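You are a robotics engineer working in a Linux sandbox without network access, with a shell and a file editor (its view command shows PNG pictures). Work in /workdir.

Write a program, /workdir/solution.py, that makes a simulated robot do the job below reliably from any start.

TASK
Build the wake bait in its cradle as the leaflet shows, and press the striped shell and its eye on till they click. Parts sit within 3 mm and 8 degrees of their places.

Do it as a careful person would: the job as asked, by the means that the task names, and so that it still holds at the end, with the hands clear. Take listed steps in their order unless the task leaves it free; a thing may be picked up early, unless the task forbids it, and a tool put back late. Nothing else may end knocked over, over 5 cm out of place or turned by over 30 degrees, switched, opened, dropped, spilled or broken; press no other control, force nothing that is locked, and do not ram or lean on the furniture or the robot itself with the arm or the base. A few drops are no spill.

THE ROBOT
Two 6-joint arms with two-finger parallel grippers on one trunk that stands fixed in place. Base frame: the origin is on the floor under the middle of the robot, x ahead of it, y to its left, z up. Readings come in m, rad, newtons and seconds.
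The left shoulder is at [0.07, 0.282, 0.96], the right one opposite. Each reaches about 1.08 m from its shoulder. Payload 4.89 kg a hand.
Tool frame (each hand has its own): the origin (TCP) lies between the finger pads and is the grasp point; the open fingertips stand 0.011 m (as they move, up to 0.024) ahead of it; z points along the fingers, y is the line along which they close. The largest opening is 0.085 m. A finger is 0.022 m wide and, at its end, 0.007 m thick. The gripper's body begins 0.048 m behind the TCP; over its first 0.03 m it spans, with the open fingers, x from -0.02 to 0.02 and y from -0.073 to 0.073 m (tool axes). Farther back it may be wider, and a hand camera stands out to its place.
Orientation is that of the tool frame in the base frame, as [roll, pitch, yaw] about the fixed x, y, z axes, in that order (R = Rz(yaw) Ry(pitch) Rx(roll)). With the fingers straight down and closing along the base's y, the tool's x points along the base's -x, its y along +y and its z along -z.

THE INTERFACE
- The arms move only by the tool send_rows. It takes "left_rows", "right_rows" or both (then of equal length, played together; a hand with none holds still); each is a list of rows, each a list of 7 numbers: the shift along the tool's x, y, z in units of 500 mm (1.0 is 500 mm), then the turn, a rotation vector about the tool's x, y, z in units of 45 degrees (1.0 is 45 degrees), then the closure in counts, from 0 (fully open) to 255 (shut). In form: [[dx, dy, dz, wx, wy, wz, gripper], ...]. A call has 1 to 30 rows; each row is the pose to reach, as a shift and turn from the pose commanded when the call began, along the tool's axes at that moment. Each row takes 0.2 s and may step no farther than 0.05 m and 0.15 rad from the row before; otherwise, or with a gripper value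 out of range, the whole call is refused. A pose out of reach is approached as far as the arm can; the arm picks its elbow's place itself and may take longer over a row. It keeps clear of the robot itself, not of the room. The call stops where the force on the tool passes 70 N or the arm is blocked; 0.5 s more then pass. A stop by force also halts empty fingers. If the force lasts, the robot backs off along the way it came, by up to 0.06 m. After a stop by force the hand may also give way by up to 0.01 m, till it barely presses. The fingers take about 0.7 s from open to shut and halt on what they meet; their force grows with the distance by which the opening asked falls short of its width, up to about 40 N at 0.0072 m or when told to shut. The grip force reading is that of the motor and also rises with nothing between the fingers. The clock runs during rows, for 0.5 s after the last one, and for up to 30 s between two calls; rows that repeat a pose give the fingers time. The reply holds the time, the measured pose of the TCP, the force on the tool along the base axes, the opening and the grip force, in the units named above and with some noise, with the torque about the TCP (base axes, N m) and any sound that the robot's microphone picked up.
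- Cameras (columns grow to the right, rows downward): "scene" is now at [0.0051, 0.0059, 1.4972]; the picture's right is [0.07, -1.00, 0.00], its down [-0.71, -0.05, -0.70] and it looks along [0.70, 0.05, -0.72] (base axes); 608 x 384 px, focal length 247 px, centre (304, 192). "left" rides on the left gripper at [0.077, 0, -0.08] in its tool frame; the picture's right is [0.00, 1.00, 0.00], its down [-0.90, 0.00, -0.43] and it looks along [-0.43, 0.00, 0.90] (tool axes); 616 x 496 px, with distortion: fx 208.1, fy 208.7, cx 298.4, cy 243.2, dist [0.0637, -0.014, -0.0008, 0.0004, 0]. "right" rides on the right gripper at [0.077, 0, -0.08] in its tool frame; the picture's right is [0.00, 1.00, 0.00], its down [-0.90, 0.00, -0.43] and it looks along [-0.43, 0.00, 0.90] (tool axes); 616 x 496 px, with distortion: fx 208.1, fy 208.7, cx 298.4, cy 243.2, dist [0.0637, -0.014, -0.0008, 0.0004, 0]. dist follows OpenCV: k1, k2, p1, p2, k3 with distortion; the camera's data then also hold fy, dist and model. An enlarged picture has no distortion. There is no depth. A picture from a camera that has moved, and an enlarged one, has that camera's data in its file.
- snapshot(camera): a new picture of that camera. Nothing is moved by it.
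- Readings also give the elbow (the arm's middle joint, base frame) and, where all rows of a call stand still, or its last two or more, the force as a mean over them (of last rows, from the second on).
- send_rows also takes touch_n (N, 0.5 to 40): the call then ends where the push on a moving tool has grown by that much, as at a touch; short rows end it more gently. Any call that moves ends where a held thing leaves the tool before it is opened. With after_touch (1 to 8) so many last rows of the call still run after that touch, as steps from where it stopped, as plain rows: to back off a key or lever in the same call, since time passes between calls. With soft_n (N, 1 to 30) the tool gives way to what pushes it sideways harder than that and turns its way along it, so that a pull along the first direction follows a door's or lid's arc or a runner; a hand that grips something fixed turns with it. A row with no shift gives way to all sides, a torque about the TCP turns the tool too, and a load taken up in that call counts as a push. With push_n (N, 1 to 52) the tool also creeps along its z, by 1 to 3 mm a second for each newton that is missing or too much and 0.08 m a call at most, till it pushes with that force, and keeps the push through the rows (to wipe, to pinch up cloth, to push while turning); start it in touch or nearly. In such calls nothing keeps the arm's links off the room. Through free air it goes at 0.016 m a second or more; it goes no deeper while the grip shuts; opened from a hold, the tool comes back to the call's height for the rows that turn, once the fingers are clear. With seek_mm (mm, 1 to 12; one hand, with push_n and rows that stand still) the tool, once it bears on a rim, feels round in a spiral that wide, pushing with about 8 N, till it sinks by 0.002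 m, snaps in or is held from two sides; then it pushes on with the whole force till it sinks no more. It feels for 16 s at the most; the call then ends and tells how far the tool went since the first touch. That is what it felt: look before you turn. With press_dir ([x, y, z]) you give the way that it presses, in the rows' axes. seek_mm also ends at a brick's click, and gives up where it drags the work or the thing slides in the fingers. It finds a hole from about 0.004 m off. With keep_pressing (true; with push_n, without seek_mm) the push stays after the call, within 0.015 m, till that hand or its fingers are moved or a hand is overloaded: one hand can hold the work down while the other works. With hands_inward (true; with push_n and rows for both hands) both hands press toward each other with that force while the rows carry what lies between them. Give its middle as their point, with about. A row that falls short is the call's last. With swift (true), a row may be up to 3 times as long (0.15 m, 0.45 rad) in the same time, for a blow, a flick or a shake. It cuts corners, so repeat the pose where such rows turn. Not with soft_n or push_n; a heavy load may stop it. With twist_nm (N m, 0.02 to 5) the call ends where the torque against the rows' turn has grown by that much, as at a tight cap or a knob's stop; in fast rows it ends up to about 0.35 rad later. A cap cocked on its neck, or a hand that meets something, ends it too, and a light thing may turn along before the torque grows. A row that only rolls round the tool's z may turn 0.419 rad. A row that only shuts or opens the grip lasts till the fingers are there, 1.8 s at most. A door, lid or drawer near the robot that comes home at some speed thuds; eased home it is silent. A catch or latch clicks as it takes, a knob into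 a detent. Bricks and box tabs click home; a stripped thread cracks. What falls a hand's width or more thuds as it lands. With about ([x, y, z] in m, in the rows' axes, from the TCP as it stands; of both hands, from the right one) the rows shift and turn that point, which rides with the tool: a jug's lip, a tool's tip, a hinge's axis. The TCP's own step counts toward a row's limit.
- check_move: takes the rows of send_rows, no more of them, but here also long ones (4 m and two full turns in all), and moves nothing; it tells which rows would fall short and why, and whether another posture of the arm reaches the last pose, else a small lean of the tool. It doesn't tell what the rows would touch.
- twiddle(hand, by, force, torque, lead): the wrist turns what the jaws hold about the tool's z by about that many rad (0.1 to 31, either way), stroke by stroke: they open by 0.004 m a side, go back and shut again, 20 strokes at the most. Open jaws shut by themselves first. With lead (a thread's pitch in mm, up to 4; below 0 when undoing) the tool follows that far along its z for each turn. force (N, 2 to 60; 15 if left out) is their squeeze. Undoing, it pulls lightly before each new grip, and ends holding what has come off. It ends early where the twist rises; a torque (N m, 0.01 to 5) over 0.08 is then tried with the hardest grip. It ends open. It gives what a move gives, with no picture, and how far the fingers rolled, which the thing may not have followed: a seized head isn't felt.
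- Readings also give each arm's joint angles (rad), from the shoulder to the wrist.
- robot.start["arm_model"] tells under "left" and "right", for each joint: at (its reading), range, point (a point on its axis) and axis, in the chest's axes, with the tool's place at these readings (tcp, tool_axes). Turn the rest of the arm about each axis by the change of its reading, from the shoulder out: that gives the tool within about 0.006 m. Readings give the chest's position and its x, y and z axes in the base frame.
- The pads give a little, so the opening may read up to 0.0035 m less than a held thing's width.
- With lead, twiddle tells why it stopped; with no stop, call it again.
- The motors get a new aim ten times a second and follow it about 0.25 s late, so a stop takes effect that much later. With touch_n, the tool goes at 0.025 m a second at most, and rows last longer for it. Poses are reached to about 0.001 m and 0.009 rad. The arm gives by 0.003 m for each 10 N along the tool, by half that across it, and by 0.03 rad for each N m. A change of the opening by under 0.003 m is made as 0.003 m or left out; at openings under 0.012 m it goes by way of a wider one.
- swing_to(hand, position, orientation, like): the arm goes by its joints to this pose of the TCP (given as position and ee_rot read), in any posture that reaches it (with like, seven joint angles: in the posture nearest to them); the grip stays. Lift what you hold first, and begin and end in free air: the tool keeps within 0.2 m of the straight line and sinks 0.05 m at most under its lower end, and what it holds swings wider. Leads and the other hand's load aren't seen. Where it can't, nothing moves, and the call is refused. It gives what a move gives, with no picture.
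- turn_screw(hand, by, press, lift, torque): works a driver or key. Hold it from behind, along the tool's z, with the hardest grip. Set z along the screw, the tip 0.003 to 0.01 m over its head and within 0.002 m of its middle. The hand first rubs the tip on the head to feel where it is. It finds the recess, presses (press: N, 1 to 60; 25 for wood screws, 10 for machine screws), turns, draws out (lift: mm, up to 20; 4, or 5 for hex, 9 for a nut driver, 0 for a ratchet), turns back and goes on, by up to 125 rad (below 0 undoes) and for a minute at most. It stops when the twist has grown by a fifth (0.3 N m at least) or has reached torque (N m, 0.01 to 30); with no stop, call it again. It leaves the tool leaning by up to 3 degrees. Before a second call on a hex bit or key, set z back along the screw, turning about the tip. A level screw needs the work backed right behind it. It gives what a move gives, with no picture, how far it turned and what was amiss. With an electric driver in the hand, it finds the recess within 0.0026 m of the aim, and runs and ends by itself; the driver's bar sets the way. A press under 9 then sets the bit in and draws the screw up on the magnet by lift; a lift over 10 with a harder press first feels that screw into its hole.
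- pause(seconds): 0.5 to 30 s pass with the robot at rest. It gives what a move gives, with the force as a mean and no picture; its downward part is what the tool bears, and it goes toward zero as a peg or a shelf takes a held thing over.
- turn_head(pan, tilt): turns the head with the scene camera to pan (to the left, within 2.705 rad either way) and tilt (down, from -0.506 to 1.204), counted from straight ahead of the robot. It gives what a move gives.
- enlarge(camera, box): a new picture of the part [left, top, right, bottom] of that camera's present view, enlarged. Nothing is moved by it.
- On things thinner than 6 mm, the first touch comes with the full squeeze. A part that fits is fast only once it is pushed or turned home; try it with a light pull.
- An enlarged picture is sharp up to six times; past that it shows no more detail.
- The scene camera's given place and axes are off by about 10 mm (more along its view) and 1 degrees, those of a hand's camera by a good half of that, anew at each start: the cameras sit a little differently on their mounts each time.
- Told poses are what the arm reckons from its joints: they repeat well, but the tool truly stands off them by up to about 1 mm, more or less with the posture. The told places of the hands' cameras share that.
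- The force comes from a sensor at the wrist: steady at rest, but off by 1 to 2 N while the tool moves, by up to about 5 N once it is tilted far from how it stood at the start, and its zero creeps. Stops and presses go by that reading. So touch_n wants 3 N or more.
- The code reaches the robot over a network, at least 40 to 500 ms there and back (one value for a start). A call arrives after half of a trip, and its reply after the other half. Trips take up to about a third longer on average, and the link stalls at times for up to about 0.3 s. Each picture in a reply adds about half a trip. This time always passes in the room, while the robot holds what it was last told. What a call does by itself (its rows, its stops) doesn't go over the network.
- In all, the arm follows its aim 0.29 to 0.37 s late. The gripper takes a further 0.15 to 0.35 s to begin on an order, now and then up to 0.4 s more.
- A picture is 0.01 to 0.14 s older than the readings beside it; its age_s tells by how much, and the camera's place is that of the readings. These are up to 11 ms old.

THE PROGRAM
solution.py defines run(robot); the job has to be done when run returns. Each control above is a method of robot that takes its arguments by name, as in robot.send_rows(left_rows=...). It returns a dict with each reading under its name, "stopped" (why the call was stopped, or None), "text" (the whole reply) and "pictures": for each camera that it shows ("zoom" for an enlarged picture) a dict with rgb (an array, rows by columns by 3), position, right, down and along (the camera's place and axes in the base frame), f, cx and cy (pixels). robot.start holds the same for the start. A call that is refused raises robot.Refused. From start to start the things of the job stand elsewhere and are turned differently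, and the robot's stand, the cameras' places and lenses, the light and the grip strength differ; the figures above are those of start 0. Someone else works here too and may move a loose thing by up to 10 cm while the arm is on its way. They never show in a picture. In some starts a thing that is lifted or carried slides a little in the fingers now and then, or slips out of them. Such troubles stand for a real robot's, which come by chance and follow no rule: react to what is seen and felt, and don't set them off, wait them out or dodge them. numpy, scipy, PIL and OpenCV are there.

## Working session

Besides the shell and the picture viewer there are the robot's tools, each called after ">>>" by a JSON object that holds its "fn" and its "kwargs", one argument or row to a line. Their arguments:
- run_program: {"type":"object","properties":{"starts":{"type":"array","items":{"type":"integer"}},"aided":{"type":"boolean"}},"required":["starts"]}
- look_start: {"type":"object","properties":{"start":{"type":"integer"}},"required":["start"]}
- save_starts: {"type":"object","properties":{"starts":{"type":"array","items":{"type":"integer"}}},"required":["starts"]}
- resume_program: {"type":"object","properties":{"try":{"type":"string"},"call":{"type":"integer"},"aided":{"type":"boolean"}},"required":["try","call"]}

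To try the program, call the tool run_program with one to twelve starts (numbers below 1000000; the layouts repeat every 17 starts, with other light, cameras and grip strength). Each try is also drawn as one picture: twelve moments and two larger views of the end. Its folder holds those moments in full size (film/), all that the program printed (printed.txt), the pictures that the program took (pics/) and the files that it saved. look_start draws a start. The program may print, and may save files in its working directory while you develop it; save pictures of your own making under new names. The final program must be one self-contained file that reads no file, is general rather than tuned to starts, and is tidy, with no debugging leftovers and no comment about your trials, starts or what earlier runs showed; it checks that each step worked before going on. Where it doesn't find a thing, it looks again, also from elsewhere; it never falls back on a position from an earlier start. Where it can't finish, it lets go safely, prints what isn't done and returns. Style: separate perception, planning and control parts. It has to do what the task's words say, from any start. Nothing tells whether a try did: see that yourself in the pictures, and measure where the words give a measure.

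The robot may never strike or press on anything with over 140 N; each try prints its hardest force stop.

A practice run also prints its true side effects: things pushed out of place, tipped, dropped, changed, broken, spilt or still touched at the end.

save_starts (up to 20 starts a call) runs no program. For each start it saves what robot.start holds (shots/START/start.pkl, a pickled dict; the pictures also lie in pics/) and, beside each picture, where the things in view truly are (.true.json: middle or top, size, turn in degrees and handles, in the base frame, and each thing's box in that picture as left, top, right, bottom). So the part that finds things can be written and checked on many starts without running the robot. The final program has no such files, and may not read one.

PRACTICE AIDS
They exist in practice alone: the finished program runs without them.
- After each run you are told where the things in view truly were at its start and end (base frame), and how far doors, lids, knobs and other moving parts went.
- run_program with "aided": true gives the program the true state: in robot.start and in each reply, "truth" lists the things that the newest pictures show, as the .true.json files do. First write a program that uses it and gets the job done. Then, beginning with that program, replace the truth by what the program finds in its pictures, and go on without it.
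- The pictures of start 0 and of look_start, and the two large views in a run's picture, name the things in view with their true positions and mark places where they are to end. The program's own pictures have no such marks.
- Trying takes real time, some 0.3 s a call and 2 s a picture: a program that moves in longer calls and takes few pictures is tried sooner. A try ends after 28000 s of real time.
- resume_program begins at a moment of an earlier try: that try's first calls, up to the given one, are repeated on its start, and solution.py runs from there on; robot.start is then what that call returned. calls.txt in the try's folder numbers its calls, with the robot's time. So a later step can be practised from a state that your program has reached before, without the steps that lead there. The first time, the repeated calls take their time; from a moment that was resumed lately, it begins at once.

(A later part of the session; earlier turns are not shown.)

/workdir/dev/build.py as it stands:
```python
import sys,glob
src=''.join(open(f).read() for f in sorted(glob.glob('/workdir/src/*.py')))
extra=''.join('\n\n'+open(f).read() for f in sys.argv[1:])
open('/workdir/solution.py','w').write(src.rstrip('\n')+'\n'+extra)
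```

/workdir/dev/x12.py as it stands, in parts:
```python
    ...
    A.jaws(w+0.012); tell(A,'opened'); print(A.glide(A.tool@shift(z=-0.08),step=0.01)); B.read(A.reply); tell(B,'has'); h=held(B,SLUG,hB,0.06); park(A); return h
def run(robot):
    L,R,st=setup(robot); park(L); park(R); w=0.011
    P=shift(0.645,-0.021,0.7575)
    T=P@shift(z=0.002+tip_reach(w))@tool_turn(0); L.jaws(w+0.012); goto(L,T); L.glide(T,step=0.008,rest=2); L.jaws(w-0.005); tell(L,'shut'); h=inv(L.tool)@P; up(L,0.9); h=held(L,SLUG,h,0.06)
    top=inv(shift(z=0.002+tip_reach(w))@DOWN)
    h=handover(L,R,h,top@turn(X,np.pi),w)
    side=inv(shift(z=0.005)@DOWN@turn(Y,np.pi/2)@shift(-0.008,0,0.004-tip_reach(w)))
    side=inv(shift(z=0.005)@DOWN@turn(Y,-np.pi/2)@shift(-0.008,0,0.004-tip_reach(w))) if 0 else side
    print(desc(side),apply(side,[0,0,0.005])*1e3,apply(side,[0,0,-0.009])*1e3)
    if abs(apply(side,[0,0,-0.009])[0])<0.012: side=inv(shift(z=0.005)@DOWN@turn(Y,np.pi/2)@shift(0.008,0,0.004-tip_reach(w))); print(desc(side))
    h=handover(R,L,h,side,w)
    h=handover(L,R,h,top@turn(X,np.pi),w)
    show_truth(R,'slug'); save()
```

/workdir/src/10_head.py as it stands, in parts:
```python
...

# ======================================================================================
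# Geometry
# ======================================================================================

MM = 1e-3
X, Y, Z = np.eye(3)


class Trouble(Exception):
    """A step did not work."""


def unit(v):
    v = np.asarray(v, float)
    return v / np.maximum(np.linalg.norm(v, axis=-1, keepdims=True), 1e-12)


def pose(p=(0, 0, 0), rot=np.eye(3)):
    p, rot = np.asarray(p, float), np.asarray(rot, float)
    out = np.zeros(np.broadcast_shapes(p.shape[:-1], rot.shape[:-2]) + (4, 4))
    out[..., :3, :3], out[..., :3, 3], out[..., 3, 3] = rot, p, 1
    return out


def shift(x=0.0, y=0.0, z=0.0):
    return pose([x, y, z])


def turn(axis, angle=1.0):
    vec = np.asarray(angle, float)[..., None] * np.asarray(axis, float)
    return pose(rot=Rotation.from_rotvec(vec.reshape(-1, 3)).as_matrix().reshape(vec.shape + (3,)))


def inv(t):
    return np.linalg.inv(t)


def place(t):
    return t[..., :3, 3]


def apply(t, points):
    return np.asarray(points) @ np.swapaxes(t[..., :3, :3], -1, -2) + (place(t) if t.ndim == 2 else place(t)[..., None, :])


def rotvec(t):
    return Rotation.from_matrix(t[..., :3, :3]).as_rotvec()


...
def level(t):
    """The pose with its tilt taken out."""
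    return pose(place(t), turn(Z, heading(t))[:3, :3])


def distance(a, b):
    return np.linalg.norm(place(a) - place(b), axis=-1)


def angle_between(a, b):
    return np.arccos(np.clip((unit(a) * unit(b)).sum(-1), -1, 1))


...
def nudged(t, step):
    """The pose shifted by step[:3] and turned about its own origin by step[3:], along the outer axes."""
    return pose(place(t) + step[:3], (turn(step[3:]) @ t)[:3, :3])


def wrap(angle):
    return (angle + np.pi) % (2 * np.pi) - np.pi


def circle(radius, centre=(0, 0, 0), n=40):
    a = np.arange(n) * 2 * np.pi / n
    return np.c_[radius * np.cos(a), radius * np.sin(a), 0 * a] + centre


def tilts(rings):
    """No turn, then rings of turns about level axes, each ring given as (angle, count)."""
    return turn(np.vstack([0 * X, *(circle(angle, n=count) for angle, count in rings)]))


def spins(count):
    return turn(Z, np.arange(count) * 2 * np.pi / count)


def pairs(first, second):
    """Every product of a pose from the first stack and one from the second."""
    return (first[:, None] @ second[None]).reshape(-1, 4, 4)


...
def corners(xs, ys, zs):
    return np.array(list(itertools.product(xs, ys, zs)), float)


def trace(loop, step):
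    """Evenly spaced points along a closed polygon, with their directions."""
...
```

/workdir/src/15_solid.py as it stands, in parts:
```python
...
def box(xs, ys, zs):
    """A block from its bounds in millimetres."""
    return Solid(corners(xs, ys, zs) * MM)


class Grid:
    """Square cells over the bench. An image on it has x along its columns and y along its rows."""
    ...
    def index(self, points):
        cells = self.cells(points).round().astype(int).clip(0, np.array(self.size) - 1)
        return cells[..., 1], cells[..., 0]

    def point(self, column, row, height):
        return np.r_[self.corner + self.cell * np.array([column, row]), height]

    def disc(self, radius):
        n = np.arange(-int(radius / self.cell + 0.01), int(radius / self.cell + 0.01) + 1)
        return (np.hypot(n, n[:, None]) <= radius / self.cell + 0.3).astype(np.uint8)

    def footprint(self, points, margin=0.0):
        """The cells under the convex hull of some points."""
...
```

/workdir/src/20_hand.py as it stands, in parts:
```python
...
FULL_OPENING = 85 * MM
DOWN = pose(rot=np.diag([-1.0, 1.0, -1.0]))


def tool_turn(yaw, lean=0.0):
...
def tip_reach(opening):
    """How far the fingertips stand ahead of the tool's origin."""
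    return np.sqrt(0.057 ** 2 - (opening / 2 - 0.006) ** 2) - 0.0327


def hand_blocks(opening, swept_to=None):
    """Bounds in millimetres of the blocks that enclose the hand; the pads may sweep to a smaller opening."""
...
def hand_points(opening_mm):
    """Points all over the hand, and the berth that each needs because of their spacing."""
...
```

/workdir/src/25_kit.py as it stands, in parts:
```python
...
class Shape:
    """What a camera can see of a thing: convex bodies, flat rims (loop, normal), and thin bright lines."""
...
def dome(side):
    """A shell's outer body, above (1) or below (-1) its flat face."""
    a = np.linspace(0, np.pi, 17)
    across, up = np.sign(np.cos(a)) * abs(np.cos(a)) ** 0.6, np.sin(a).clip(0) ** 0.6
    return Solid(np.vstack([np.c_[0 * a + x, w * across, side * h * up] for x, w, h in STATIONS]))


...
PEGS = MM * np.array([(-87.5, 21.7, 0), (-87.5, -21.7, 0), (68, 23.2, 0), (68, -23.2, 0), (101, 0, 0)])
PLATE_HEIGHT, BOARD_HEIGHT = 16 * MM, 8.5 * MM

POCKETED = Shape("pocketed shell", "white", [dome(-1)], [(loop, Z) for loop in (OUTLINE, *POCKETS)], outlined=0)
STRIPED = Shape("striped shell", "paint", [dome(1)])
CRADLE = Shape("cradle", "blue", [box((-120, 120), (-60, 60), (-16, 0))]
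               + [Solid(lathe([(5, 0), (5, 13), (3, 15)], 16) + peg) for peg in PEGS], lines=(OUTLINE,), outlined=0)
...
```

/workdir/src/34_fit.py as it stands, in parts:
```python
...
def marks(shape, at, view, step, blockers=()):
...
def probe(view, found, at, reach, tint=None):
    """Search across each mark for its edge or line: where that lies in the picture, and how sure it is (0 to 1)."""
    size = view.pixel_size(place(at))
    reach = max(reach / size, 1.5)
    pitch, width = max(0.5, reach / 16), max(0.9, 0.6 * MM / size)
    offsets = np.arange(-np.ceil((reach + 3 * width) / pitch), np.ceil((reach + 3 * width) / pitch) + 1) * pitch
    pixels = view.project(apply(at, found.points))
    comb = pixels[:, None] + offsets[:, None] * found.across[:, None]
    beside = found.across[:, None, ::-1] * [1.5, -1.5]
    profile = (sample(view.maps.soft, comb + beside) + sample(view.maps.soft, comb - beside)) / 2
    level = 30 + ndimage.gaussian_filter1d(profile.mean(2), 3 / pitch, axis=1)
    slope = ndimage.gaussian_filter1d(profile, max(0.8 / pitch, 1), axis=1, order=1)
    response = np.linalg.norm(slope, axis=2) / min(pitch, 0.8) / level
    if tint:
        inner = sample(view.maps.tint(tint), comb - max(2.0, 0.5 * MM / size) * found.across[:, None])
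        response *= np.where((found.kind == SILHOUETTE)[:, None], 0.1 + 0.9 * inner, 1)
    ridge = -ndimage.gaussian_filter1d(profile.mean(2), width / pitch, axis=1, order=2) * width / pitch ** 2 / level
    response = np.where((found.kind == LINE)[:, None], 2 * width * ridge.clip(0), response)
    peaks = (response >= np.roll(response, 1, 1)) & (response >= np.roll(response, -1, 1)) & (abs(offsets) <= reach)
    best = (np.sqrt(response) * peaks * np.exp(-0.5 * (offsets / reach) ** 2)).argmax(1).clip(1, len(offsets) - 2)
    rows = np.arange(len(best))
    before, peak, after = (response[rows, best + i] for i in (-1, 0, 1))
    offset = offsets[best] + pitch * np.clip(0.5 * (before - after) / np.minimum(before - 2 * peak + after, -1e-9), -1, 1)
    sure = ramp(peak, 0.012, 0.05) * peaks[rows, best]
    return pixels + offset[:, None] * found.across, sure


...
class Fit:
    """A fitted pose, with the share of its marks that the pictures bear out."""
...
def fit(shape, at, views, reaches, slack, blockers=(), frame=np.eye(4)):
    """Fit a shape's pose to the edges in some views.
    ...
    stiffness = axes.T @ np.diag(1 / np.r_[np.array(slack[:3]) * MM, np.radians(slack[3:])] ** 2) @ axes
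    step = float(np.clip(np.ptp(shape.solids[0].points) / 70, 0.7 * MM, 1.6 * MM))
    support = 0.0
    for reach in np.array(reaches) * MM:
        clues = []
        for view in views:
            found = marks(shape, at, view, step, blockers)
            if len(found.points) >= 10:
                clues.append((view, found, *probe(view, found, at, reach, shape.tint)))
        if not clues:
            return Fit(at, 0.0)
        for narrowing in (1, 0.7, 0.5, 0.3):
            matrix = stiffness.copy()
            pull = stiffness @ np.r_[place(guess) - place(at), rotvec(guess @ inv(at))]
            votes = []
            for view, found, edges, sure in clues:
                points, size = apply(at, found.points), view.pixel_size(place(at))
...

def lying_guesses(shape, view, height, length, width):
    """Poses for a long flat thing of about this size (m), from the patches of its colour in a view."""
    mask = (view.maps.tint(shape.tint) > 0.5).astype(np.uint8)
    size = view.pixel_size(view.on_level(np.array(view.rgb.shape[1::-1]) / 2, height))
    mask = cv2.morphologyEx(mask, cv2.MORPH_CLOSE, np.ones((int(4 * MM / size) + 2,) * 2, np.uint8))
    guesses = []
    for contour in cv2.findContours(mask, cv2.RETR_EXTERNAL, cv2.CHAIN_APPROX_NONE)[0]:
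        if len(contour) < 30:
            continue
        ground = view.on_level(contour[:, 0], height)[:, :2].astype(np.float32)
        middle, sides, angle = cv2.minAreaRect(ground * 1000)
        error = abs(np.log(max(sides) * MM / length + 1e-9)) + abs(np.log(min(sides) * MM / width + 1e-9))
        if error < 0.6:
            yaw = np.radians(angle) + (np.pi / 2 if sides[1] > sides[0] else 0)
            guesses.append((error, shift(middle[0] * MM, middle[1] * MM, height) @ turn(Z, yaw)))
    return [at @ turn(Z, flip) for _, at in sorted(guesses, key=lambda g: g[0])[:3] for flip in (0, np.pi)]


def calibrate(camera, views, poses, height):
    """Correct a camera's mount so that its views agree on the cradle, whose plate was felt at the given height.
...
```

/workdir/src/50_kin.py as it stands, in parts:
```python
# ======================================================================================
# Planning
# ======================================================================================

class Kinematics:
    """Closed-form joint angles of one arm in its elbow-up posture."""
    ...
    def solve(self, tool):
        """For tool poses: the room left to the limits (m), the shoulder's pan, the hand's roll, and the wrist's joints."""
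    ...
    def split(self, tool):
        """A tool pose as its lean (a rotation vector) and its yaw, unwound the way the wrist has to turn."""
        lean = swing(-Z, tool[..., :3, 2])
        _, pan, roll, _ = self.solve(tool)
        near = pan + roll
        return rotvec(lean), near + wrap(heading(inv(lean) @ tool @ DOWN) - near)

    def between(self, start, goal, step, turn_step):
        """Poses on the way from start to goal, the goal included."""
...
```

```bash
cd /workdir; python3 - <<'EOF'
p='/workdir/src/30_view.py'
open(p,'w').write('''# ======================================================================================
# Perception: pictures
# ======================================================================================

def camera_pose(picture):
    axes = np.transpose([picture["right"], picture["down"], picture["along"]])
    return pose(picture["position"], Rotation.from_matrix(axes).as_matrix())


def ramp(value, zero, one):
    return np.clip((value - zero) / (one - zero), 0, 1)


def blur(image, sigma):
    return cv2.GaussianBlur(image, (0, 0), sigma)


def sample(image, pixels):
    """Image values between the pixels."""
    flat = np.ascontiguousarray(pixels.reshape(-1, pixels.shape[-2], 2), np.float32)
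    values = cv2.remap(image, flat, None, cv2.INTER_LINEAR, borderMode=cv2.BORDER_REPLICATE)
    return values.reshape(pixels.shape[:-1] + image.shape[2:])


# Membership in a colour class, from red over green (a), green over blue (b) and brightness.
# All three are logarithmic and counted from the colour of the kit's board.
TINTS = {
    "blue": lambda a, b, light: ramp(a + b, -0.18, -0.3) * ramp(b, -0.06, -0.14),
    "board": lambda a, b, light: ramp(b, 0.13, 0.07) * ramp(light, 0.55, 0.35) * ramp(a - b, -0.3, -0.2) * ramp(a, 0.2, 0.1),
    "red": lambda a, b, light: ramp(a - 0.5 * b, 0.3, 0.55) * ramp(b, 0.8, 0.5),
    "brass": lambda a, b, light: ramp(b - 1.2 * a, 0.22, 0.42) * ramp(a, 0.06, 0.16) * ramp(a, 0.58, 0.43),
    "wood": lambda a, b, light: ramp(a, 0.14, 0.22) * ramp(a, 0.7, 0.5) * ramp(b, 0.18, 0.28) * ramp(b - 1.2 * a, 0.42, 0.22),
    "lime": lambda a, b, light: ramp(b - 1.5 * a, 0.1, 0.25) * ramp(a, -0.2, -0.1) * ramp(a, 0.2, 0.12) * ramp(b, 0.8, 0.6),
    "paint": lambda a, b, light: ramp(b, 0.45, 0.7),
    "white": lambda a, b, light: ramp(light, 0.3, 0.55) * ramp(np.hypot(a - 0.07, b - 0.12), 0.22, 0.14),
    "grey": lambda a, b, light: ramp(np.hypot(a - 0.05, b - 0.07), 0.33, 0.2),
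}


class View:
    """A picture without distortion, with the pose of its camera and the images derived from it."""

    def __init__(self, picture, lens=None, blockers=()):
        self.rgb, self.f = picture["rgb"], picture["f"]
        self.centre = np.array([picture["cx"], picture["cy"]]) - 0.5
        self.told, self.lens, self.blockers = camera_pose(picture), lens, list(blockers)
        self.tints = {}

    @property
    def camera(self):
        return self.told @ self.lens.correction if self.lens else self.told

    @property
    def origin(self):
        return place(self.camera)

    def project(self, points):
        local = (points - self.origin) @ self.camera[:3, :3]
        return self.f * local[..., :2] / np.maximum(local[..., 2:], 1e-3) + self.centre

    def pixel_size(self, point):
        return max((point - self.origin) @ self.camera[:3, 2], 0.01) / self.f

    def inside(self, pixels, border=2):
        return ((pixels >= border) & (pixels < np.array(self.rgb.shape[1::-1]) - 1 - border)).all(-1)

    def sees(self, points):
        pixels = self.project(points)
        return self.inside(pixels) & (sample(self.open, pixels[None])[0] > 0.5)

    @functools.cached_property
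    def open(self):
        """1 where the camera's own hand is not in the way, else not a number."""
        mask = np.ones(self.rgb.shape[:2], np.float32)
        for solid, where in self.blockers:
            cv2.fillConvexPoly(mask, cv2.convexHull(self.project(apply(where, solid.points)).astype(np.int32)), 0)
        return np.where(cv2.erode(mask, np.ones((9, 9))) > 0, mask, np.nan)

    @functools.cached_property
    def soft(self):
        return blur(self.rgb.astype(np.float32), 0.8)

    def colour(self):
        """Red over green, green over blue, and brightness, counted from the board's."""
        red, green, blue = cv2.split(np.log(self.soft + 10) - (self.lens.board_colour if self.lens else 0))
        return red - green, green - blue, green

    def tint(self, name):
        if name not in self.tints:
            self.tints[name] = TINTS[name](*self.colour()).astype(np.float32)
        return self.tints[name]

    def overhead(self, image, grid, height):
        """An image of this view laid onto a level grid; not a number where the view does not reach."""
        to_camera = self.camera[:3, :3].T @ np.c_[grid.cell * X, grid.cell * Y, grid.point(0, 0, height) - self.origin]
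        to_pixels = np.array([[self.f, 0, self.centre[0]], [0, self.f, self.centre[1]], [0, 0, 1]])
        return cv2.warpPerspective(image * self.open, to_pixels @ to_camera, grid.size,
                                   flags=cv2.WARP_INVERSE_MAP | cv2.INTER_LINEAR, borderValue=np.nan)


class HandCamera:
    """A hand's camera: its optics, its told mount, and the corrections found for its mount and colours."""

    def __init__(self, picture, tool):
        self.optics = {key: picture[key] for key in ("f", "fy", "cx", "cy", "dist")}
        self.size = np.array(picture["rgb"].shape[1::-1])
        self.told_mount = inv(tool) @ camera_pose(picture)
        self.correction = np.eye(4)
        self.board_colour = np.zeros(3, np.float32)

    @property
    def mount(self):
        return self.told_mount @ self.correction

    def frame(self, tool, target, span):
        """The box of the raw picture that shows the given width around a point."""
        local = apply(inv(tool @ self.mount), target)
        flat = local[:2] / local[2]
        square, optics = flat @ flat, self.optics
        bend = 1 + optics["dist"][0] * square + optics["dist"][1] * square ** 2
        middle = flat * bend * [optics["f"], optics["fy"]] + [optics["cx"], optics["cy"]]
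        half = self.size / 2 * np.clip(span * optics["f"] / local[2] / self.size[0], 1 / 6.1, 0.9)
        middle = np.clip(middle, half, self.size - half)
        return [int(round(v)) for v in (*(middle - half), *(middle + half))]

    def view(self, picture, tool, opening):
        return View(picture, self, [(box(*bounds), tool) for bounds in hand_blocks(opening) if bounds[2][1] > -80])


''')
import os; os.remove('/workdir/src/32_maps.py')
p='/workdir/src/34_fit.py'; s=open(p).read()
s=s.replace('view.maps.soft','view.soft').replace('view.maps.tint','view.tint')
s=s[:s.index('def lying_guesses')]
s='''# ======================================================================================
# Perception: fitting shapes to edges
# ======================================================================================

'''+s
s=s.replace("probe(view, found, at, reach, shape.tint)","probe(view, found, at, reach, shape.tint if reach > 2.5 * MM else None)")
s+='''def calibrate(views, poses, felt_height):
    """Correct the hand cameras' mounts so that all views agree on the cradle, whose plate was felt at a height.

    Each view comes with the cradle's pose as fitted to it alone. Returns the cradle's pose and the scatter left.
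    """
    lenses, clues = list(dict.fromkeys(view.lens for view in views)), []
    for view, at in zip(views, poses):
        found = marks(CRADLE, at, view, 2 * MM)
        edges, sure = probe(view, found, at, 0.8 * MM)
        clues.append((view, found.points[sure > 0.5], found.across[sure > 0.5], edges[sure > 0.5]))

    def misses(change):
        at = nudged(poses[0], change[:6])
        for lens, step in zip(lenses, change[6:].reshape(-1, 6)):
            lens.correction = nudged(np.eye(4), step)
        out = [((view.project(apply(at, points)) - edges) * across).sum(1) * view.pixel_size(place(at)) / MM
               for view, points, across, edges in clues]
        return np.concatenate(out + [change[6:] * 10, np.tile([*(100 * at[2, :2]), (at[2, 3] - felt_height) / MM], 200)])

    result = least_squares(misses, np.zeros(6 + 6 * len(lenses)), loss="soft_l1", f_scale=0.15, x_scale=1e-3)
    return nudged(poses[0], result.x[:6]), np.percentile(abs(misses(result.x)), 90) * MM


'''
open(p,'w').write(s)

open('/workdir/src/36_bench.py','w').write('''# ======================================================================================
# Perception: the bench and the large things on it
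# ======================================================================================

def consensus(layers, least=1):
    """The mean of overhead images where at least so many views reach, else 0."""
    count = np.isfinite(layers).sum(0)
    return np.where(count >= least, np.nansum(layers, 0) / np.maximum(count, 1), 0).astype(np.float32)


def patches(views, tint, grid, height, bridge):
    """Pose, length and width of each patch of a colour on a level; gaps of the given width are bridged."""
    mask = consensus([view.overhead(view.tint(tint), grid, height) for view in views]) > 0.5
    mask = cv2.morphologyEx(mask.astype(np.uint8), cv2.MORPH_CLOSE, grid.disc(bridge / 2))
    found = []
    for contour in cv2.findContours(mask, cv2.RETR_EXTERNAL, cv2.CHAIN_APPROX_NONE)[0]:
        middle, sides, angle = cv2.minAreaRect(contour)
        yaw = np.radians(angle) + (np.pi / 2 if sides[1] > sides[0] else 0)
        found.append((pose(grid.point(*middle, height)) @ turn(Z, yaw), max(sides) * grid.cell, min(sides) * grid.cell))
    return found


def long_guesses(shape, views, grid, height):
    """Poses for the cradle or a shell, either way round, on the patches that are nearest to its size."""
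    size = np.ptp(shape.solids[0].points, axis=0)[:2]
    ranked = sorted(((abs(np.log((np.array(sides) + MM) / size)).sum(), i, at)
                     for i, (at, *sides) in enumerate(patches(views, shape.tint, grid, height, 10 * MM))))
    return [at @ turn(Z, flip) for error, _, at in ranked[:3] if error < 0.7 for flip in (0, np.pi)]


def board_colour(views, cradle):
    """The logarithmic colour of the board around the cradle."""
    ring = apply(cradle, trace(corners((-0.14, 0.14), (-0.08, 0.08), (-PLATE_HEIGHT,))[[0, 1, 3, 2]], 3 * MM)[0])
    colours = np.vstack([sample(view.soft, view.project(ring)[None])[0][view.sees(ring)] for view in views])
    return np.log(np.median(colours, 0) + 10)


''')

p='/workdir/src/50_kin.py'; s=open(p).read()
s=s.replace("# Planning\n","# Planning: reach, clearance and paths\n")
s+='''class Terrain:
    """Heights of what stands on the bench, for asking how near a point comes to anything above a floor level."""

    RADII = np.array([0, 1, 2, 3, 4, 6, 8, 11, 15, 20, 26]) * MM

    def __init__(self, grid, heights, floor):
        self.grid, self.floor = grid, floor
        levels = [np.where(heights > floor + 1.5 * MM, heights, 0).astype(np.float32)]
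        for radius, last in zip(self.RADII[1:], self.RADII):
            source, growth = (levels[0], radius) if radius < 5 * MM else (levels[-1], radius - last)
            levels.append(cv2.dilate(source, grid.disc(growth)))
        self.levels = np.stack(levels, -1)
        self.sideways = np.r_[0, self.RADII[:-1] + grid.cell / 2]

    def gap(self, points):
        rows, columns = self.grid.index(points)
        gaps = np.full(rows.shape, self.RADII[-1])
        near = points[..., 2] < self.levels[rows, columns, -1] + self.RADII[-1]
        above = points[near][:, 2:] - self.levels[rows[near], columns[near]]
        gaps[near] = np.hypot(self.sideways, above.clip(0)).min(1)
        return gaps

    def clearance(self, kin, tools, opening):
        """How near the hand and wrist come to anything, for each tool pose."""
        points, berths = hand_points(round(opening / MM))
        wrist = (kin.solve(tools)[3][:, :, None] + WRIST_BULGE).reshape(len(tools), -1, 3)
        return np.minimum((self.gap(apply(tools, points)) - berths).min(1), self.gap(wrist).min(1) - 10 * MM)


def arm_cloud(kin, tool, opening):
    """A search tree of points over a hand and its wrist."""
    wrist = (kin.solve(tool)[3][:, None] + np.vstack([WRIST_BULGE, -WRIST_BULGE])).reshape(-1, 3)
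    return cKDTree(np.vstack([apply(tool, hand_points(round(opening / MM))[0]), wrist]))


def plan_path(kin, start, goal, opening, terrain, other, load=np.zeros((1, 3))):
    """Tool poses that lead from start to goal clear of the terrain and of the other arm's points.

    The load is given as points in the tool's frame.
    """
    def gaps(tools):
        near = np.vstack([hand_points(round(opening / MM))[0][::7], load])
        apart = other.query(apply(tools, near), distance_upper_bound=0.03)[0].min(1)
        return np.minimum.reduce([terrain.clearance(kin, tools, opening), terrain.gap(apply(tools, load)).min(1), apart])

    def raised(tool, height, retreat):
        return nudged(tool, np.r_[unit((kin.base - place(tool)) * [1, 1, 0]) * retreat + max(height - tool[2, 3], 0) * Z, 0 * X])

    start_gap, goal_gap = gaps(np.array([start, goal]))
    low, high = sorted((start[2, 3], goal[2, 3]))
    heights = [0, *(low + np.array([0.02, 0.045, 0.08, 0.12, 0.17])), high, high + 0.05]
    for retreat, height in itertools.product((0, 0.06, 0.15, 0.25), sorted(heights)):
        stops = [start, raised(start, height, 0), raised(start, height, retreat),
                 raised(goal, height, retreat), raised(goal, height, 0), goal]
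        if retreat > 0.1:
            stops[1], stops[4] = raised(start, start[2, 3] + 0.02, 0), raised(goal, goal[2, 3] + 0.02, 0)
        legs = [(a, b) for a, b in zip(stops, stops[1:]) if not np.allclose(a, b)] or [(start, goal)]
        fine = np.vstack([kin.between(a, b, 0.008, 0.06) for a, b in legs])
        if kin.room(fine).min() < min(1 * MM, kin.room(start) - MM):
            continue
        needed = np.minimum.reduce([np.full(len(fine), 12 * MM), start_gap - MM + 0.15 * distance(fine, start),
                                    goal_gap - MM + 0.15 * distance(fine, goal)])
        if (gaps(fine) >= needed).all():
            return np.vstack([[*kin.between(a, b, 0.035, 0.12), b] for a, b in legs])
    raise Trouble("there is no free way for the hand")


def plan_view(kin, mount, current, target, direction, reach, terrain, bearing=0.12):
    """A tool pose near the current one whose camera sees a target from about the given direction and distance.

    Bearing is the angle from the tool's z toward the fingers at which the target should appear.
    Returns the pose and its cost, which is infinite if there is none.
    """
    sways = tilts(((0.15, 6), (0.3, 8), (0.5, 10), (0.75, 12)))
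    directions = (sways[:, :3, :3] @ unit(direction))[:, None]
    turns = pairs(tilts(((0.2, 6), (0.4, 10), (0.6, 12))), spins(24) @ DOWN)[None, :, :3, :3]
    tools = pose(target + reach * directions - turns @ place(mount), turns).reshape(-1, 4, 4)
    rays = np.broadcast_to(directions, (len(sways), turns.shape[1], 3)).reshape(-1, 3)
    local = -np.einsum("nji,nj->ni", tools[:, :3, :3], rays)
    off = np.hypot(1.5 * (np.arctan2(-local[:, 0], local[:, 2]) - bearing), np.arctan2(local[:, 1], local[:, 2]))
    room, pan, roll, _ = kin.solve(tools)
    cost = (4 * angle_between(rays, direction) + 3 * off ** 2 + 0.5 * angle_between(tools[:, :3, 2], -Z)
            + 0.15 * abs(pan + roll - kin.split(current)[1]) + 0.3 * ramp(room, 0.03, 0.005))
    usable = np.flatnonzero((room > 5 * MM) & (off < 0.45) & (rays[:, 2] > 0.45))
    order = usable[np.argsort(cost[usable])]
    for batch in np.array_split(order[:1200], 20) if len(order) >= 20 else ():
        sight = target + rays[batch, None] * np.linspace(0.04, reach, 30)[:, None]
        free = (terrain.clearance(kin, tools[batch], FULL_OPENING) > 14 * MM) & (terrain.gap(sight).min(1) > 2 * MM)
        if free.any():
            return tools[batch[free][0]], cost[batch[free][0]]
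    return None, np.inf


'''
open(p,'w').write(s)

p='/workdir/src/20_hand.py'; s=open(p).read()
s=s.replace("DOWN = pose(rot=np.diag([-1.0, 1.0, -1.0]))\n","DOWN = pose(rot=np.diag([-1.0, 1.0, -1.0]))\nWRIST_BULGE = np.vstack([circle(0.06, n=12), circle(0.042, -0.042 * Z, 8), -0.06 * Z])\n")
open(p,'w').write(s)

open('/workdir/src/70_arm.py','w').write('''# ======================================================================================
# Control: one arm
# ======================================================================================

class Arm:
    """One arm with its gripper and camera."""

    def __init__(self, robot, side):
        self.robot, self.side = robot, side
        model, chest = robot.start["arm_model"][side], np.array(robot.start["chest position"])
        self.kin = Kinematics(model, chest)
        self.camera = HandCamera(robot.start["pictures"][side], pose(model["tcp"] + chest, np.transpose(model["tool_axes"])))
        self.home = pose([0.42, np.sign(self.kin.base[1]) * 0.45, 1.08]) @ DOWN
        self.closure = 0
        self.drift = np.eye(4)      # from the tool's pose as read to its pose as the last picture tells it
        self.read(robot.start)

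    @property
    def tool(self):
        return self.reading @ self.drift

    def read(self, reply):
        def get(name):
            return reply[f"{self.side}_{name}"]

        self.reading = pose(get("position"), Rotation.from_euler("xyz", get("ee_rot")).as_matrix())
        self.opening = get("gripper_width")
        self.force = np.array(reply.get(f"{self.side}_mean force", get("ft_force")))
        self.heard = str(reply.get("heard", ""))

    def play(self, poses, **options):
        """Send tool poses as rows; returns whether the call ended at a touch."""
        steps = self.drift @ inv(self.tool) @ np.asarray(poses) @ inv(self.drift)
        rows = np.c_[place(steps) / 0.5, rotvec(steps) / (np.pi / 4), np.full(len(steps), self.closure)]
        reply = self.robot.send_rows(**{f"{self.side}_rows": rows.tolist()}, **options)
        self.read(reply)
        stopped = reply["stopped"]
        if stopped and "as was asked" not in stopped:
            raise Trouble(f"the {self.side} hand was {stopped}")
        return bool(stopped)

    def follow(self, poses):
        """Follow a path through free air and come to rest at its end."""
        for part in np.array_split([*poses, poses[-1]], len(poses) // 24 + 1):
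            self.play(part)
            if distance(self.tool, part[-1]) > 8 * MM:
                raise Trouble(f"the {self.side} hand fell short of its way")

    def glide(self, goal, step=0.02):
        """Go straight to a pose. Out of a push the hand lags behind its aim, so it may take more than one call."""
        for _ in range(4):
            self.play([*self.kin.between(self.tool, goal, step, 0.1)[:28], goal])
            if distance(self.tool, goal) < 1.8 * MM:
                return
        raise Trouble(f"the {self.side} hand does not reach its aim")

    def rise(self, height, step=0.012):
        self.glide(shift(z=height) @ self.tool, step)

    def feel(self, goal, step, newtons=4):
        """Go straight toward a pose until the tool touches something; returns whether it did."""
        poses = [*self.kin.between(self.tool, goal, step, 0.05), goal]
        return any(self.play(part, touch_n=newtons) for part in np.array_split(poses, len(poses) // 31 + 1))

    def jaws(self, opening):
        closure = int(np.clip(round(255 * (1 - opening / FULL_OPENING)), 0, 255))
        if closure != self.closure:
            self.closure = closure
            self.play([self.tool] * 2)

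    def look(self, target, span):
        """A picture of the given width around a point."""
        frame = self.camera.frame(self.tool, target, span)
        picture = self.robot.enlarge(camera=self.side, box=frame)["pictures"]["zoom"]
        self.drift = inv(self.reading) @ camera_pose(picture) @ inv(self.camera.told_mount)
        return self.camera.view(picture, self.tool, self.opening)


''')
EOF
python3 - <<'EOF'
import json,glob,pickle,numpy as np
exec(open('/workdir/dev/old_src/10_head.py').read())
np.set_printoptions(precision=3,suppress=True)
print(open('/workdir/runs/020_start1/pics/014_zoom.json').read()[:600])
for l in pickle.load(open('/workdir/runs/019_start1/log.pkl','rb')):
    m=inv(l['tool'])@l['camera']; print(l['tag'],place(m)*1e3,np.degrees(rotvec(m)))
EOF
```

```text
{"position": [0.5685, -0.0214, 0.9798], "right": [-0.0014, 1.0, 0.0005], "down": [0.9029, 0.0011, 0.43], "along": [0.43, 0.001, -0.9029], "f": 1273.9, "cx": 325.7, "cy": 24.4, "age_s": 0.035}
socket [ 75.248   3.487 -70.265] [-19.869 -19.992  88.787]
lure [ 75.245   3.488 -70.266] [-19.887 -20.001  88.788]
socket [ 75.405   3.923 -69.606] [-19.911 -20.018  88.711]
lure [ 75.324   3.924 -69.55 ] [-19.91  -20.007  88.711]
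socket [ 75.079   3.005 -69.729] [-19.797 -20.036  88.785]
lure [ 75.041   3.005 -69.821] [-19.793 -20.033  88.791]
socket [ 76.218   4.102 -70.528] [-19.902 -19.974  88.689]
lure [ 76.219   4.103 -70.528] [-19.902 -19.968  88.686]
eye [ 75.348   3.721 -69.709] [-19.78  -20.067  88.793]
eye [ 74.939   2.548 -70.004] [-19.934 -19.927  88.745]
held eye [ 76.662   3.968 -70.083] [-19.83  -20.065  88.736]
held eye [ 76.515   3.771 -70.286] [-19.821 -20.122  88.686]
over [ 76.515   3.771 -70.286] [-19.821 -20.122  88.686]
near [ 76.309   3.859 -70.01 ] [-19.867 -20.128  88.775]
low [ 76.514   3.877 -70.211] [-19.885 -20.076  88.794]
released [ 76.461   4.032 -70.555] [-19.827 -20.062  88.683]
done [ 75.362   3.918 -69.84 ] [-19.9   -20.085  88.774]
done [ 75.5     3.825 -69.33 ] [-19.887 -20.043  88.749]
```

```bash
cd /workdir; python3 - <<'EOF'
p='/workdir/src/50_kin.py'; s=open(p).read()
s=s.replace('''def plan_view(kin, mount, current, target, direction, reach, terrain, bearing=0.12):
    """A tool pose near the current one whose camera sees a target from about the given direction and distance.
''','''def plan_view(kin, mount, yaw, target, direction, reach, terrain, bearing=0.12):
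    """A tool pose of about this yaw whose camera sees a target from about the given direction and distance.
''').replace("abs(pan + roll - kin.split(current)[1])","abs(pan + roll - yaw)")
open(p,'w').write(s)
open('/workdir/src/40_world.py','w').write('''class Bench:
    """What is known of the bench: the cradle, the board, what stands around, and where the parts are."""

    def __init__(self, cradle):
        self.cradle = cradle
        self.grid = Grid(place(cradle), (0.42, 0.62), 1 * MM)
        self.board = None
        self.fixed = np.full(self.grid.size[::-1], self.table + CLUTTER_HEIGHT, np.float32)

    @property
    def table(self):
        return self.cradle[2, 3] - PLATE_HEIGHT - BOARD_HEIGHT

    def terrain(self):
        return Terrain(self.grid, self.fixed, self.table - 0.01)


''')
p='/workdir/src/25_kit.py'; s=open(p).read()
s=s.replace("PLATE_HEIGHT, BOARD_HEIGHT = 16 * MM, 8.5 * MM\n","SOCKET = np.array([-64, 7, 15.5]) * MM\nPLATE_HEIGHT, BOARD_HEIGHT = 16 * MM, 8.5 * MM\nFIXTURE_HEIGHT, CLUTTER_HEIGHT = 15 * MM, 140 * MM      # allowed for the wooden stands, and for all else\n")
s=s.replace('''STRIPED = Shape("striped shell", "paint", [dome(1)])''','''STRIPED = Shape("striped shell", "paint", [dome(1)], [(circle(r * MM, SOCKET), Z) for r in (2.8, 6.9)])''')
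s=s.replace('''[box((-120, 120), (-60, 60), (-16, 0))]''','''[box((-120, 120), (-60, 60), (-16, 0))]''')
open(p,'w').write(s)
open('/workdir/src/80_crew.py','w').write('''# ======================================================================================
# Control: both arms at the bench
# ======================================================================================

def slanted(azimuth, angle):
    """The direction that lies at an angle from straight up, toward an azimuth."""
    return np.array([np.sin(angle) * np.cos(azimuth), np.sin(angle) * np.sin(azimuth), np.cos(angle)])


class Crew:
    """The two arms, of which one works while the other waits at home."""

    def __init__(self, robot):
        self.robot = robot
        self.arms = [Arm(robot, side) for side in ("left", "right")]
        self.bench = None

    def partner(self, arm):
        return self.arms[arm is self.arms[0]]

    def travel(self, arm, goal, load=np.zeros((1, 3)), alone=True):
        other = self.partner(arm)
        if alone:
            self.park(other)
        cloud = arm_cloud(other.kin, other.tool, other.opening)
        arm.follow(plan_path(arm.kin, arm.tool, goal, arm.opening, self.bench.terrain(), cloud, load))

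    def park(self, arm):
        if distance(arm.tool, arm.home) > 0.02:
            self.travel(arm, arm.home, alone=False)

    def view(self, target, direction, reach, span, arm=None, yaw=None, bearing=0.12):
        """A picture of a point from about this direction and distance, by the arm that is best placed for it."""
        options = []
        for each in [arm] if arm else self.arms:
            tool, cost = plan_view(each.kin, each.camera.mount, each.kin.split(each.tool)[1] if yaw is None else yaw,
                                   target, direction, reach, self.bench.terrain(), bearing)
            cost += 0.8 * (distance(each.tool, each.home) < 0.02) + 2 * max(abs(target[1] - each.kin.base[1]) - 0.45, 0)
            options.append((cost, tool, each))
        _, tool, arm = min(options, key=lambda option: option[0])
        if tool is None:
            raise Trouble("no camera can get a view there")
        self.travel(arm, tool)
        arm.jaws(FULL_OPENING)
        return arm.look(target, span)

    def sight_cradle(self):
        """The cradle's rough pose, from the head's camera."""
        rows, columns = self.robot.start["pictures"]["scene"]["rgb"].shape[:2]
        middle = [columns // 4, rows // 4, 3 * columns // 4, 3 * rows // 4]
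        for pan, tilt in ((0, 0.75), (0.35, 0.75), (-0.35, 0.75), (0, 0.5), (0, 1.0)):
            self.robot.turn_head(pan=pan, tilt=tilt)
            view = View(self.robot.enlarge(camera="scene", box=middle)["pictures"]["zoom"])
            guesses = long_guesses(CRADLE, [view], Grid((0.8, 0), (0.5, 0.7), 3 * MM), USUAL_HEIGHT)
            fits = [fit(CRADLE, guess, [view], (16, 8, 4), (20, 20, 15, 1, 1, 10)) for guess in guesses]
            if fits and max(each.support for each in fits) > 0.4:
                return level(max(fits, key=lambda each: each.support).pose)
        raise Trouble("the cradle is not to be seen")

    def fit_cradle(self, view):
        guesses = long_guesses(CRADLE, [view], Grid(place(self.bench.cradle), 0.3, 1.5 * MM), self.bench.cradle[2, 3])
        fits = [fit(CRADLE, guess, [view], (12, 6, 3, 1.5, 0.8), (20, 20, 20, 3, 3, 10)) for guess in guesses]
        return max(fits, key=lambda each: each.support, default=Fit(self.bench.cradle, 0))

    def feel_plate(self, arm):
        """The height of the cradle's plate, from a light touch with the shut fingertips."""
        tips = shift(z=tip_reach(0))
        tools = pose(place(self.bench.cradle)) @ spins(12) @ DOWN @ inv(tips)
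        tool = tools[arm.kin.room(shift(z=0.13) @ tools).argmax()]
        self.travel(arm, shift(z=0.135) @ tool)
        arm.jaws(0)
        arm.glide(shift(z=0.035) @ tool)
        if not arm.feel(shift(z=0.006) @ tool, 3 * MM) and not arm.feel(shift(z=-0.03) @ tool, 0.8 * MM, 3):
            raise Trouble("the cradle's plate is not where it seems")
        arm.look(place(arm.tool @ tips), 0.1)
        height = (arm.tool @ tips)[2, 3]
        arm.rise(0.135, 0.03)
        return height

    def calibrate(self):
        """Find the cradle exactly, and with it how each hand's camera sits and sees colours."""
        views, poses, mounts, heights = [], [], [], []
        for arm in self.arms:
            side = np.sign(arm.kin.base[1])
            self.bench.cradle = level(self.fit_cradle(self.view(place(self.bench.cradle), Z, 0.34, 0.5, arm)).pose)
            for azimuth, angle, yaw, bearing in ((0, 0, 0, 0.1), (3.1, 0.6, -0.6, 0.35), (1.9, 0.6, 1.0, 0.3),
                                                 (0, 0, 1.6, 0.0), (1.5, 0.4, 2.8, 0.3), (-2.3, 0.5, -1.6, 0.1)):
                view = self.view(place(self.bench.cradle), slanted(side * azimuth, angle), 0.25, 0.3, arm, side * yaw, bearing)
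                found = self.fit_cradle(view)
                if found.support > 0.6:
                    views.append(view)
                    poses.append(found.pose)
                    mounts.append(place(inv(arm.reading) @ view.told))
            own = [i for i, view in enumerate(views) if view.lens is arm.camera]
            if len(own) < 4:
                raise Trouble(f"the {arm.side} camera does not make out the cradle")
            arm.camera.told_mount[:3, 3] = np.mean([mounts[i] for i in own], 0)
            arm.camera.board_colour = board_colour([views[i] for i in own], poses[own[0]])
            self.bench.cradle, _ = calibrate(views, poses, np.mean(heights or [at[2, 3] for at in poses]))
            heights.append(self.feel_plate(arm))
        self.bench.cradle, scatter = calibrate(views, poses, np.mean(heights))
        print(f"cameras calibrated to {scatter / MM:.2f} mm", np.array(heights) * 1e3, len(views))

    def find_board(self):
        view = self.view(place(self.bench.cradle), Z, 0.42, 0.9, bearing=0.3)
        grid = Grid(place(self.bench.cradle), (0.42, 0.62), 3 * MM)
        self.bench.board = max(patches([view], "board", grid, self.bench.table + BOARD_HEIGHT, 0.02), key=lambda p: p[1] * p[2])

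    def survey(self):
        at, length, width = self.bench.board
        views = []
        for i, along in enumerate(np.linspace(-0.52, 0.52, 5) * length * np.sign(at[1, 0])):
            for across in np.linspace(-0.42, 0.42, 3)[::(-1) ** i] * width:
                views.append(self.view(apply(at, [along, across, 0]), Z, 0.3, 0.48, bearing=0.12))
        return views


''')
open('/workdir/dev/wrap.py','w').write('''import pickle,copy,os,time,traceback,sys
np.set_printoptions(precision=2,suppress=True,linewidth=170)
def desc(T): return f"{place(T)*1e3} rpy {Rotation.from_matrix(T[:3,:3]).as_euler('xyz',degrees=True).round(1)}"
def _pack(r):
    r=dict(r)
    if 'pictures' in r: r['pictures']={k:dict(p,rgb=cv2.imencode('.png',p['rgb'],[cv2.IMWRITE_PNG_COMPRESSION,1])[1]) for k,p in r['pictures'].items()}
    return r
def _unpack(r):
    r=dict(r)
    if 'pictures' in r: r['pictures']={k:dict(p,rgb=cv2.imdecode(p['rgb'],cv2.IMREAD_COLOR)) for k,p in r['pictures'].items()}
    return r
class EndOfTape(BaseException): pass
class Tape:
    """records all calls; optionally replays the first calls of an earlier tape"""
    def __init__(self,robot,path=None,upto=10**9):
        self.robot=robot; self.log=[]; self.old=[]; self.Refused=getattr(robot,'Refused',RuntimeError)
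        if path:
            st,old=pickle.load(open(path,'rb')); self.start=_unpack(st); self.old=old[:upto]
        else: self.start=robot.start
        self.truth={}; self.last=self.start
    def __getattr__(self,name):
        def call(**kw):
            n=len(self.log)
            if n<len(self.old):
                if self.old[n][0]!=name: raise EndOfTape(f'call {n+1}: {name} but tape has {self.old[n][0]}')
                self.log.append(self.old[n]); r=_unpack(self.old[n][2])
            elif self.robot is None: raise EndOfTape('end')
            else:
                r=getattr(self.robot,name)(**kw); self.log.append((name,kw,_pack(r)))
            self.last=r
            return r
        return call
    def save(self): pickle.dump((_pack(self.start),self.log),open('tape.pkl','wb'))
''')
open('/workdir/dev/y1.py','w').write('''def run(robot):
    robot=Tape(robot); out={}
    try:
        t0=time.process_time(); crew=Crew(robot)
        for a in crew.arms: a.follow(a.kin.between(a.tool,a.home,0.035,0.1))
        C=crew.sight_cradle(); print('sighted',desc(C)); crew.bench=b=Bench(C)
        _t=b.terrain(); b.terrain=lambda:_t
        crew.calibrate(); print('cradle',desc(b.cradle),[desc(a.camera.correction) for a in crew.arms])
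        b.fixed[:]=b.table+CLUTTER_HEIGHT; _t=Bench.terrain(b)
        crew.find_board(); print('board',desc(b.board[0]),b.board[1:])
        n0=len(robot.log); V=crew.survey(); th={}
        for name,kw,r in robot.log:
            for t in r.get('truth',[]): th[(t['name'],tuple(t['centre']))]=t
        dump=lambda v:dict(rgb=v.rgb,f=v.f,cx=v.centre[0]+.5,cy=v.centre[1]+.5,told=v.told,lens=[a.camera for a in crew.arms].index(v.lens),tool=v.blockers[0][1])
        out=dict(survey=[dump(v) for v in V],truth=list(th.values()),cradle=b.cradle,board=b.board,lens=[(a.camera.correction,a.camera.board_colour) for a in crew.arms],close=[])
        print('t',time.process_time()-t0,len(robot.log))
        at=b.board[0]; b.fixed[b.grid.footprint(corners((-.3,.3),(-.315,.305),(0,))+place(at))]=b.table+0.045; _t=Bench.terrain(b)
        for t in sorted(th.values(),key=lambda t:t['centre'][1]):
            if any(k in t['name'] for k in('slug','hanger','eye','lip')) or 'ball' in t['name'] and not any('ball' in c[0]['name'] for c in out['close']):
                c=np.array(t['centre'])
                out['close'].append((t,[dump(crew.view(c,slanted(az,an),0.2,0.11)) for az,an in((0,0.15),(2.2,0.55),(-2.2,0.55))]))
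        print('t',time.process_time()-t0,len(robot.log))
    except Exception: traceback.print_exc()
    pickle.dump(out,open('out.pkl','wb')); robot.save()
''')
p='/workdir/src/25_kit.py'; s=open(p).read()
s=s.replace("FIXTURE_HEIGHT,","USUAL_HEIGHT = 0.76                                     # of a bench: a first guess for the head's camera\nFIXTURE_HEIGHT,",1)
open(p,'w').write(s)
EOF
python3 dev/build.py dev/wrap.py dev/y1.py; python3 -c "import solution"
```

```text
(no output)
```

>>> {"fn": "run_program", "kwargs": {
  "starts": [8],
  "aided": true
}}

```text
start 8: the program ran to its end; ended at 7 s after 4 calls; force stops 0; side effects: none; picture: runs/021_start8/film.png
truly, at the start (base frame, m): lure cradle middle [0.786, 0.125, 0.764], turned -90.0 degrees; pocketed lure shell middle [0.941, 0.255, 0.758], turned -88.0 degrees; ballast slug middle [0.8, 0.422, 0.745], turned -178.0 degrees; rattle ball middle [0.721, 0.305, 0.767], turned -90.0 degrees; ballast slug middle [1.012, 0.324, 0.758], turned 45.0 degrees; rattle ball middle [0.771, 0.305, 0.767], turned -90.0 degrees; ballast slug middle [0.838, 0.425, 0.745], turned 176.0 degrees; rattle ball middle [0.821, 0.305, 0.767], turned -90.0 degrees; hook hanger middle [0.909, -0.141, 0.758], turned -22.0 degrees; hook hanger middle [0.789, -0.034, 0.761], turned 155.0 degrees; hook hanger middle [0.994, -0.026, 0.758], turned 100.0 degrees; hook hanger middle [0.684, -0.068, 0.758], turned 47.0 degrees; diving lip middle [0.78, -0.12, 0.768], turned -90.0 degrees; striped lure shell middle [0.941, 0.015, 0.758], turned -92.0 degrees; lure eye middle [0.785, -0.094, 0.756], turned -143.0 degrees; teal t-shirt middle [0.826, 0.564, 0.779], its own corners (two of the hem, then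 the upper outer ends) [[0.821, 0.483, 0.746], [0.803, 0.559, 0.745], [0.924, 0.58, 0.745], [0.753, 0.503, 0.747]], the middle of its top edge [0.879, 0.655, 0.746], 17% lying open
truly, at the end (base frame, m): lure cradle middle [0.786, 0.125, 0.764], turned -90.0 degrees; pocketed lure shell middle [0.941, 0.255, 0.758], turned -88.0 degrees; ballast slug middle [0.8, 0.422, 0.745], turned -178.0 degrees; rattle ball middle [0.721, 0.305, 0.767], turned -90.0 degrees; ballast slug middle [1.012, 0.324, 0.758], turned 45.0 degrees; rattle ball middle [0.771, 0.305, 0.767], turned -90.0 degrees; ballast slug middle [0.838, 0.425, 0.745], turned 176.0 degrees; rattle ball middle [0.821, 0.305, 0.767], turned -90.0 degrees; hook hanger middle [0.909, -0.141, 0.758], turned -22.0 degrees; hook hanger middle [0.789, -0.034, 0.761], turned 155.0 degrees; hook hanger middle [0.994, -0.026, 0.758], turned 100.0 degrees; hook hanger middle [0.684, -0.068, 0.758], turned 47.0 degrees; diving lip middle [0.78, -0.12, 0.768], turned -90.0 degrees; striped lure shell middle [0.941, 0.015, 0.758], turned -92.0 degrees; lure eye middle [0.785, -0.094, 0.756], turned -143.0 degrees
sighted [791.52 138.95 750.76] rpy [  0.    0.  -88.4]
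Traceback (most recent call last):
  File "solution.py", line 1016, in run
    crew.calibrate(); print('cradle',desc(b.cradle),[desc(a.camera.correction) for a in crew.arms])
    ~~~~~~~~~~~~~~^^
  File "solution.py", line 941, in calibrate
    self.bench.cradle = level(self.fit_cradle(self.view(place(self.bench.cradle), Z, 0.34, 0.5, arm)).pose)
                                              ~~~~~~~~~^^^^^^^^^^^^^^^^^^^^^^^^^^^^^^^^^^^^^^^^^^^^^
  File "solution.py", line 898, in view
    raise Trouble("no camera can get a view there")
<run_path>.Trouble: no camera can get a view there
```

```bash
cd /workdir; python3 - <<'EOF'
p='/workdir/src/40_world.py'; s=open(p).read()
s=s.replace("CLUTTER_HEIGHT, np.float32)\n","CLUTTER_HEIGHT, np.float32)\n        self.fixed[self.grid.footprint(apply(cradle, CRADLE.solids[0].points), 0.06)] = cradle[2, 3] + 0.02\n")
open(p,'w').write(s)
p='/workdir/dev/y1.py'; s=open(p).read()
s=s.replace("b.fixed[:]=b.table+CLUTTER_HEIGHT; _t=Bench.terrain(b)","b.fixed=Bench(b.cradle).fixed; b.grid=Bench(b.cradle).grid; _t=Bench.terrain(b)")
s=s.replace("n0=len(robot.log); V","b.fixed[b.grid.footprint(corners((-.21,.21),(-.33,.33),(0,))+place(b.board[0]))]=b.table+0.03; b.fixed0=b.fixed.copy(); b.fixed[:]=np.maximum(b.fixed,b.table+CLUTTER_HEIGHT); _t=Bench.terrain(b); _t.see=False; V")
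s=s.replace("b.fixed[b.grid.footprint(corners((-.3,.3),(-.315,.305),(0,))+place(at))]=b.table+0.045","b.fixed[b.grid.footprint(corners((-.3,.3),(-.315,.31),(0,))+place(at))]=b.table+0.033")
open(p,'w').write(s)
p='/workdir/src/50_kin.py'; s=open(p).read()
s=s.replace("""        sight = target + rays[batch, None] * np.linspace(0.04, reach, 30)[:, None]
        free = (terrain.clearance(kin, tools[batch], FULL_OPENING) > 14 * MM) & (terrain.gap(sight).min(1) > 2 * MM)
""","""        free = terrain.clearance(kin, tools[batch], FULL_OPENING) > 14 * MM
        if terrain.gap(target[None] + 0.05 * Z) > 0:
            free &= terrain.gap(target + rays[batch, None] * np.linspace(0.05, reach, 30)[:, None]).min(1) > 0
""")
open(p,'w').write(s)
EOF
python3 dev/build.py dev/wrap.py dev/y1.py
```

```text
(no output)
```

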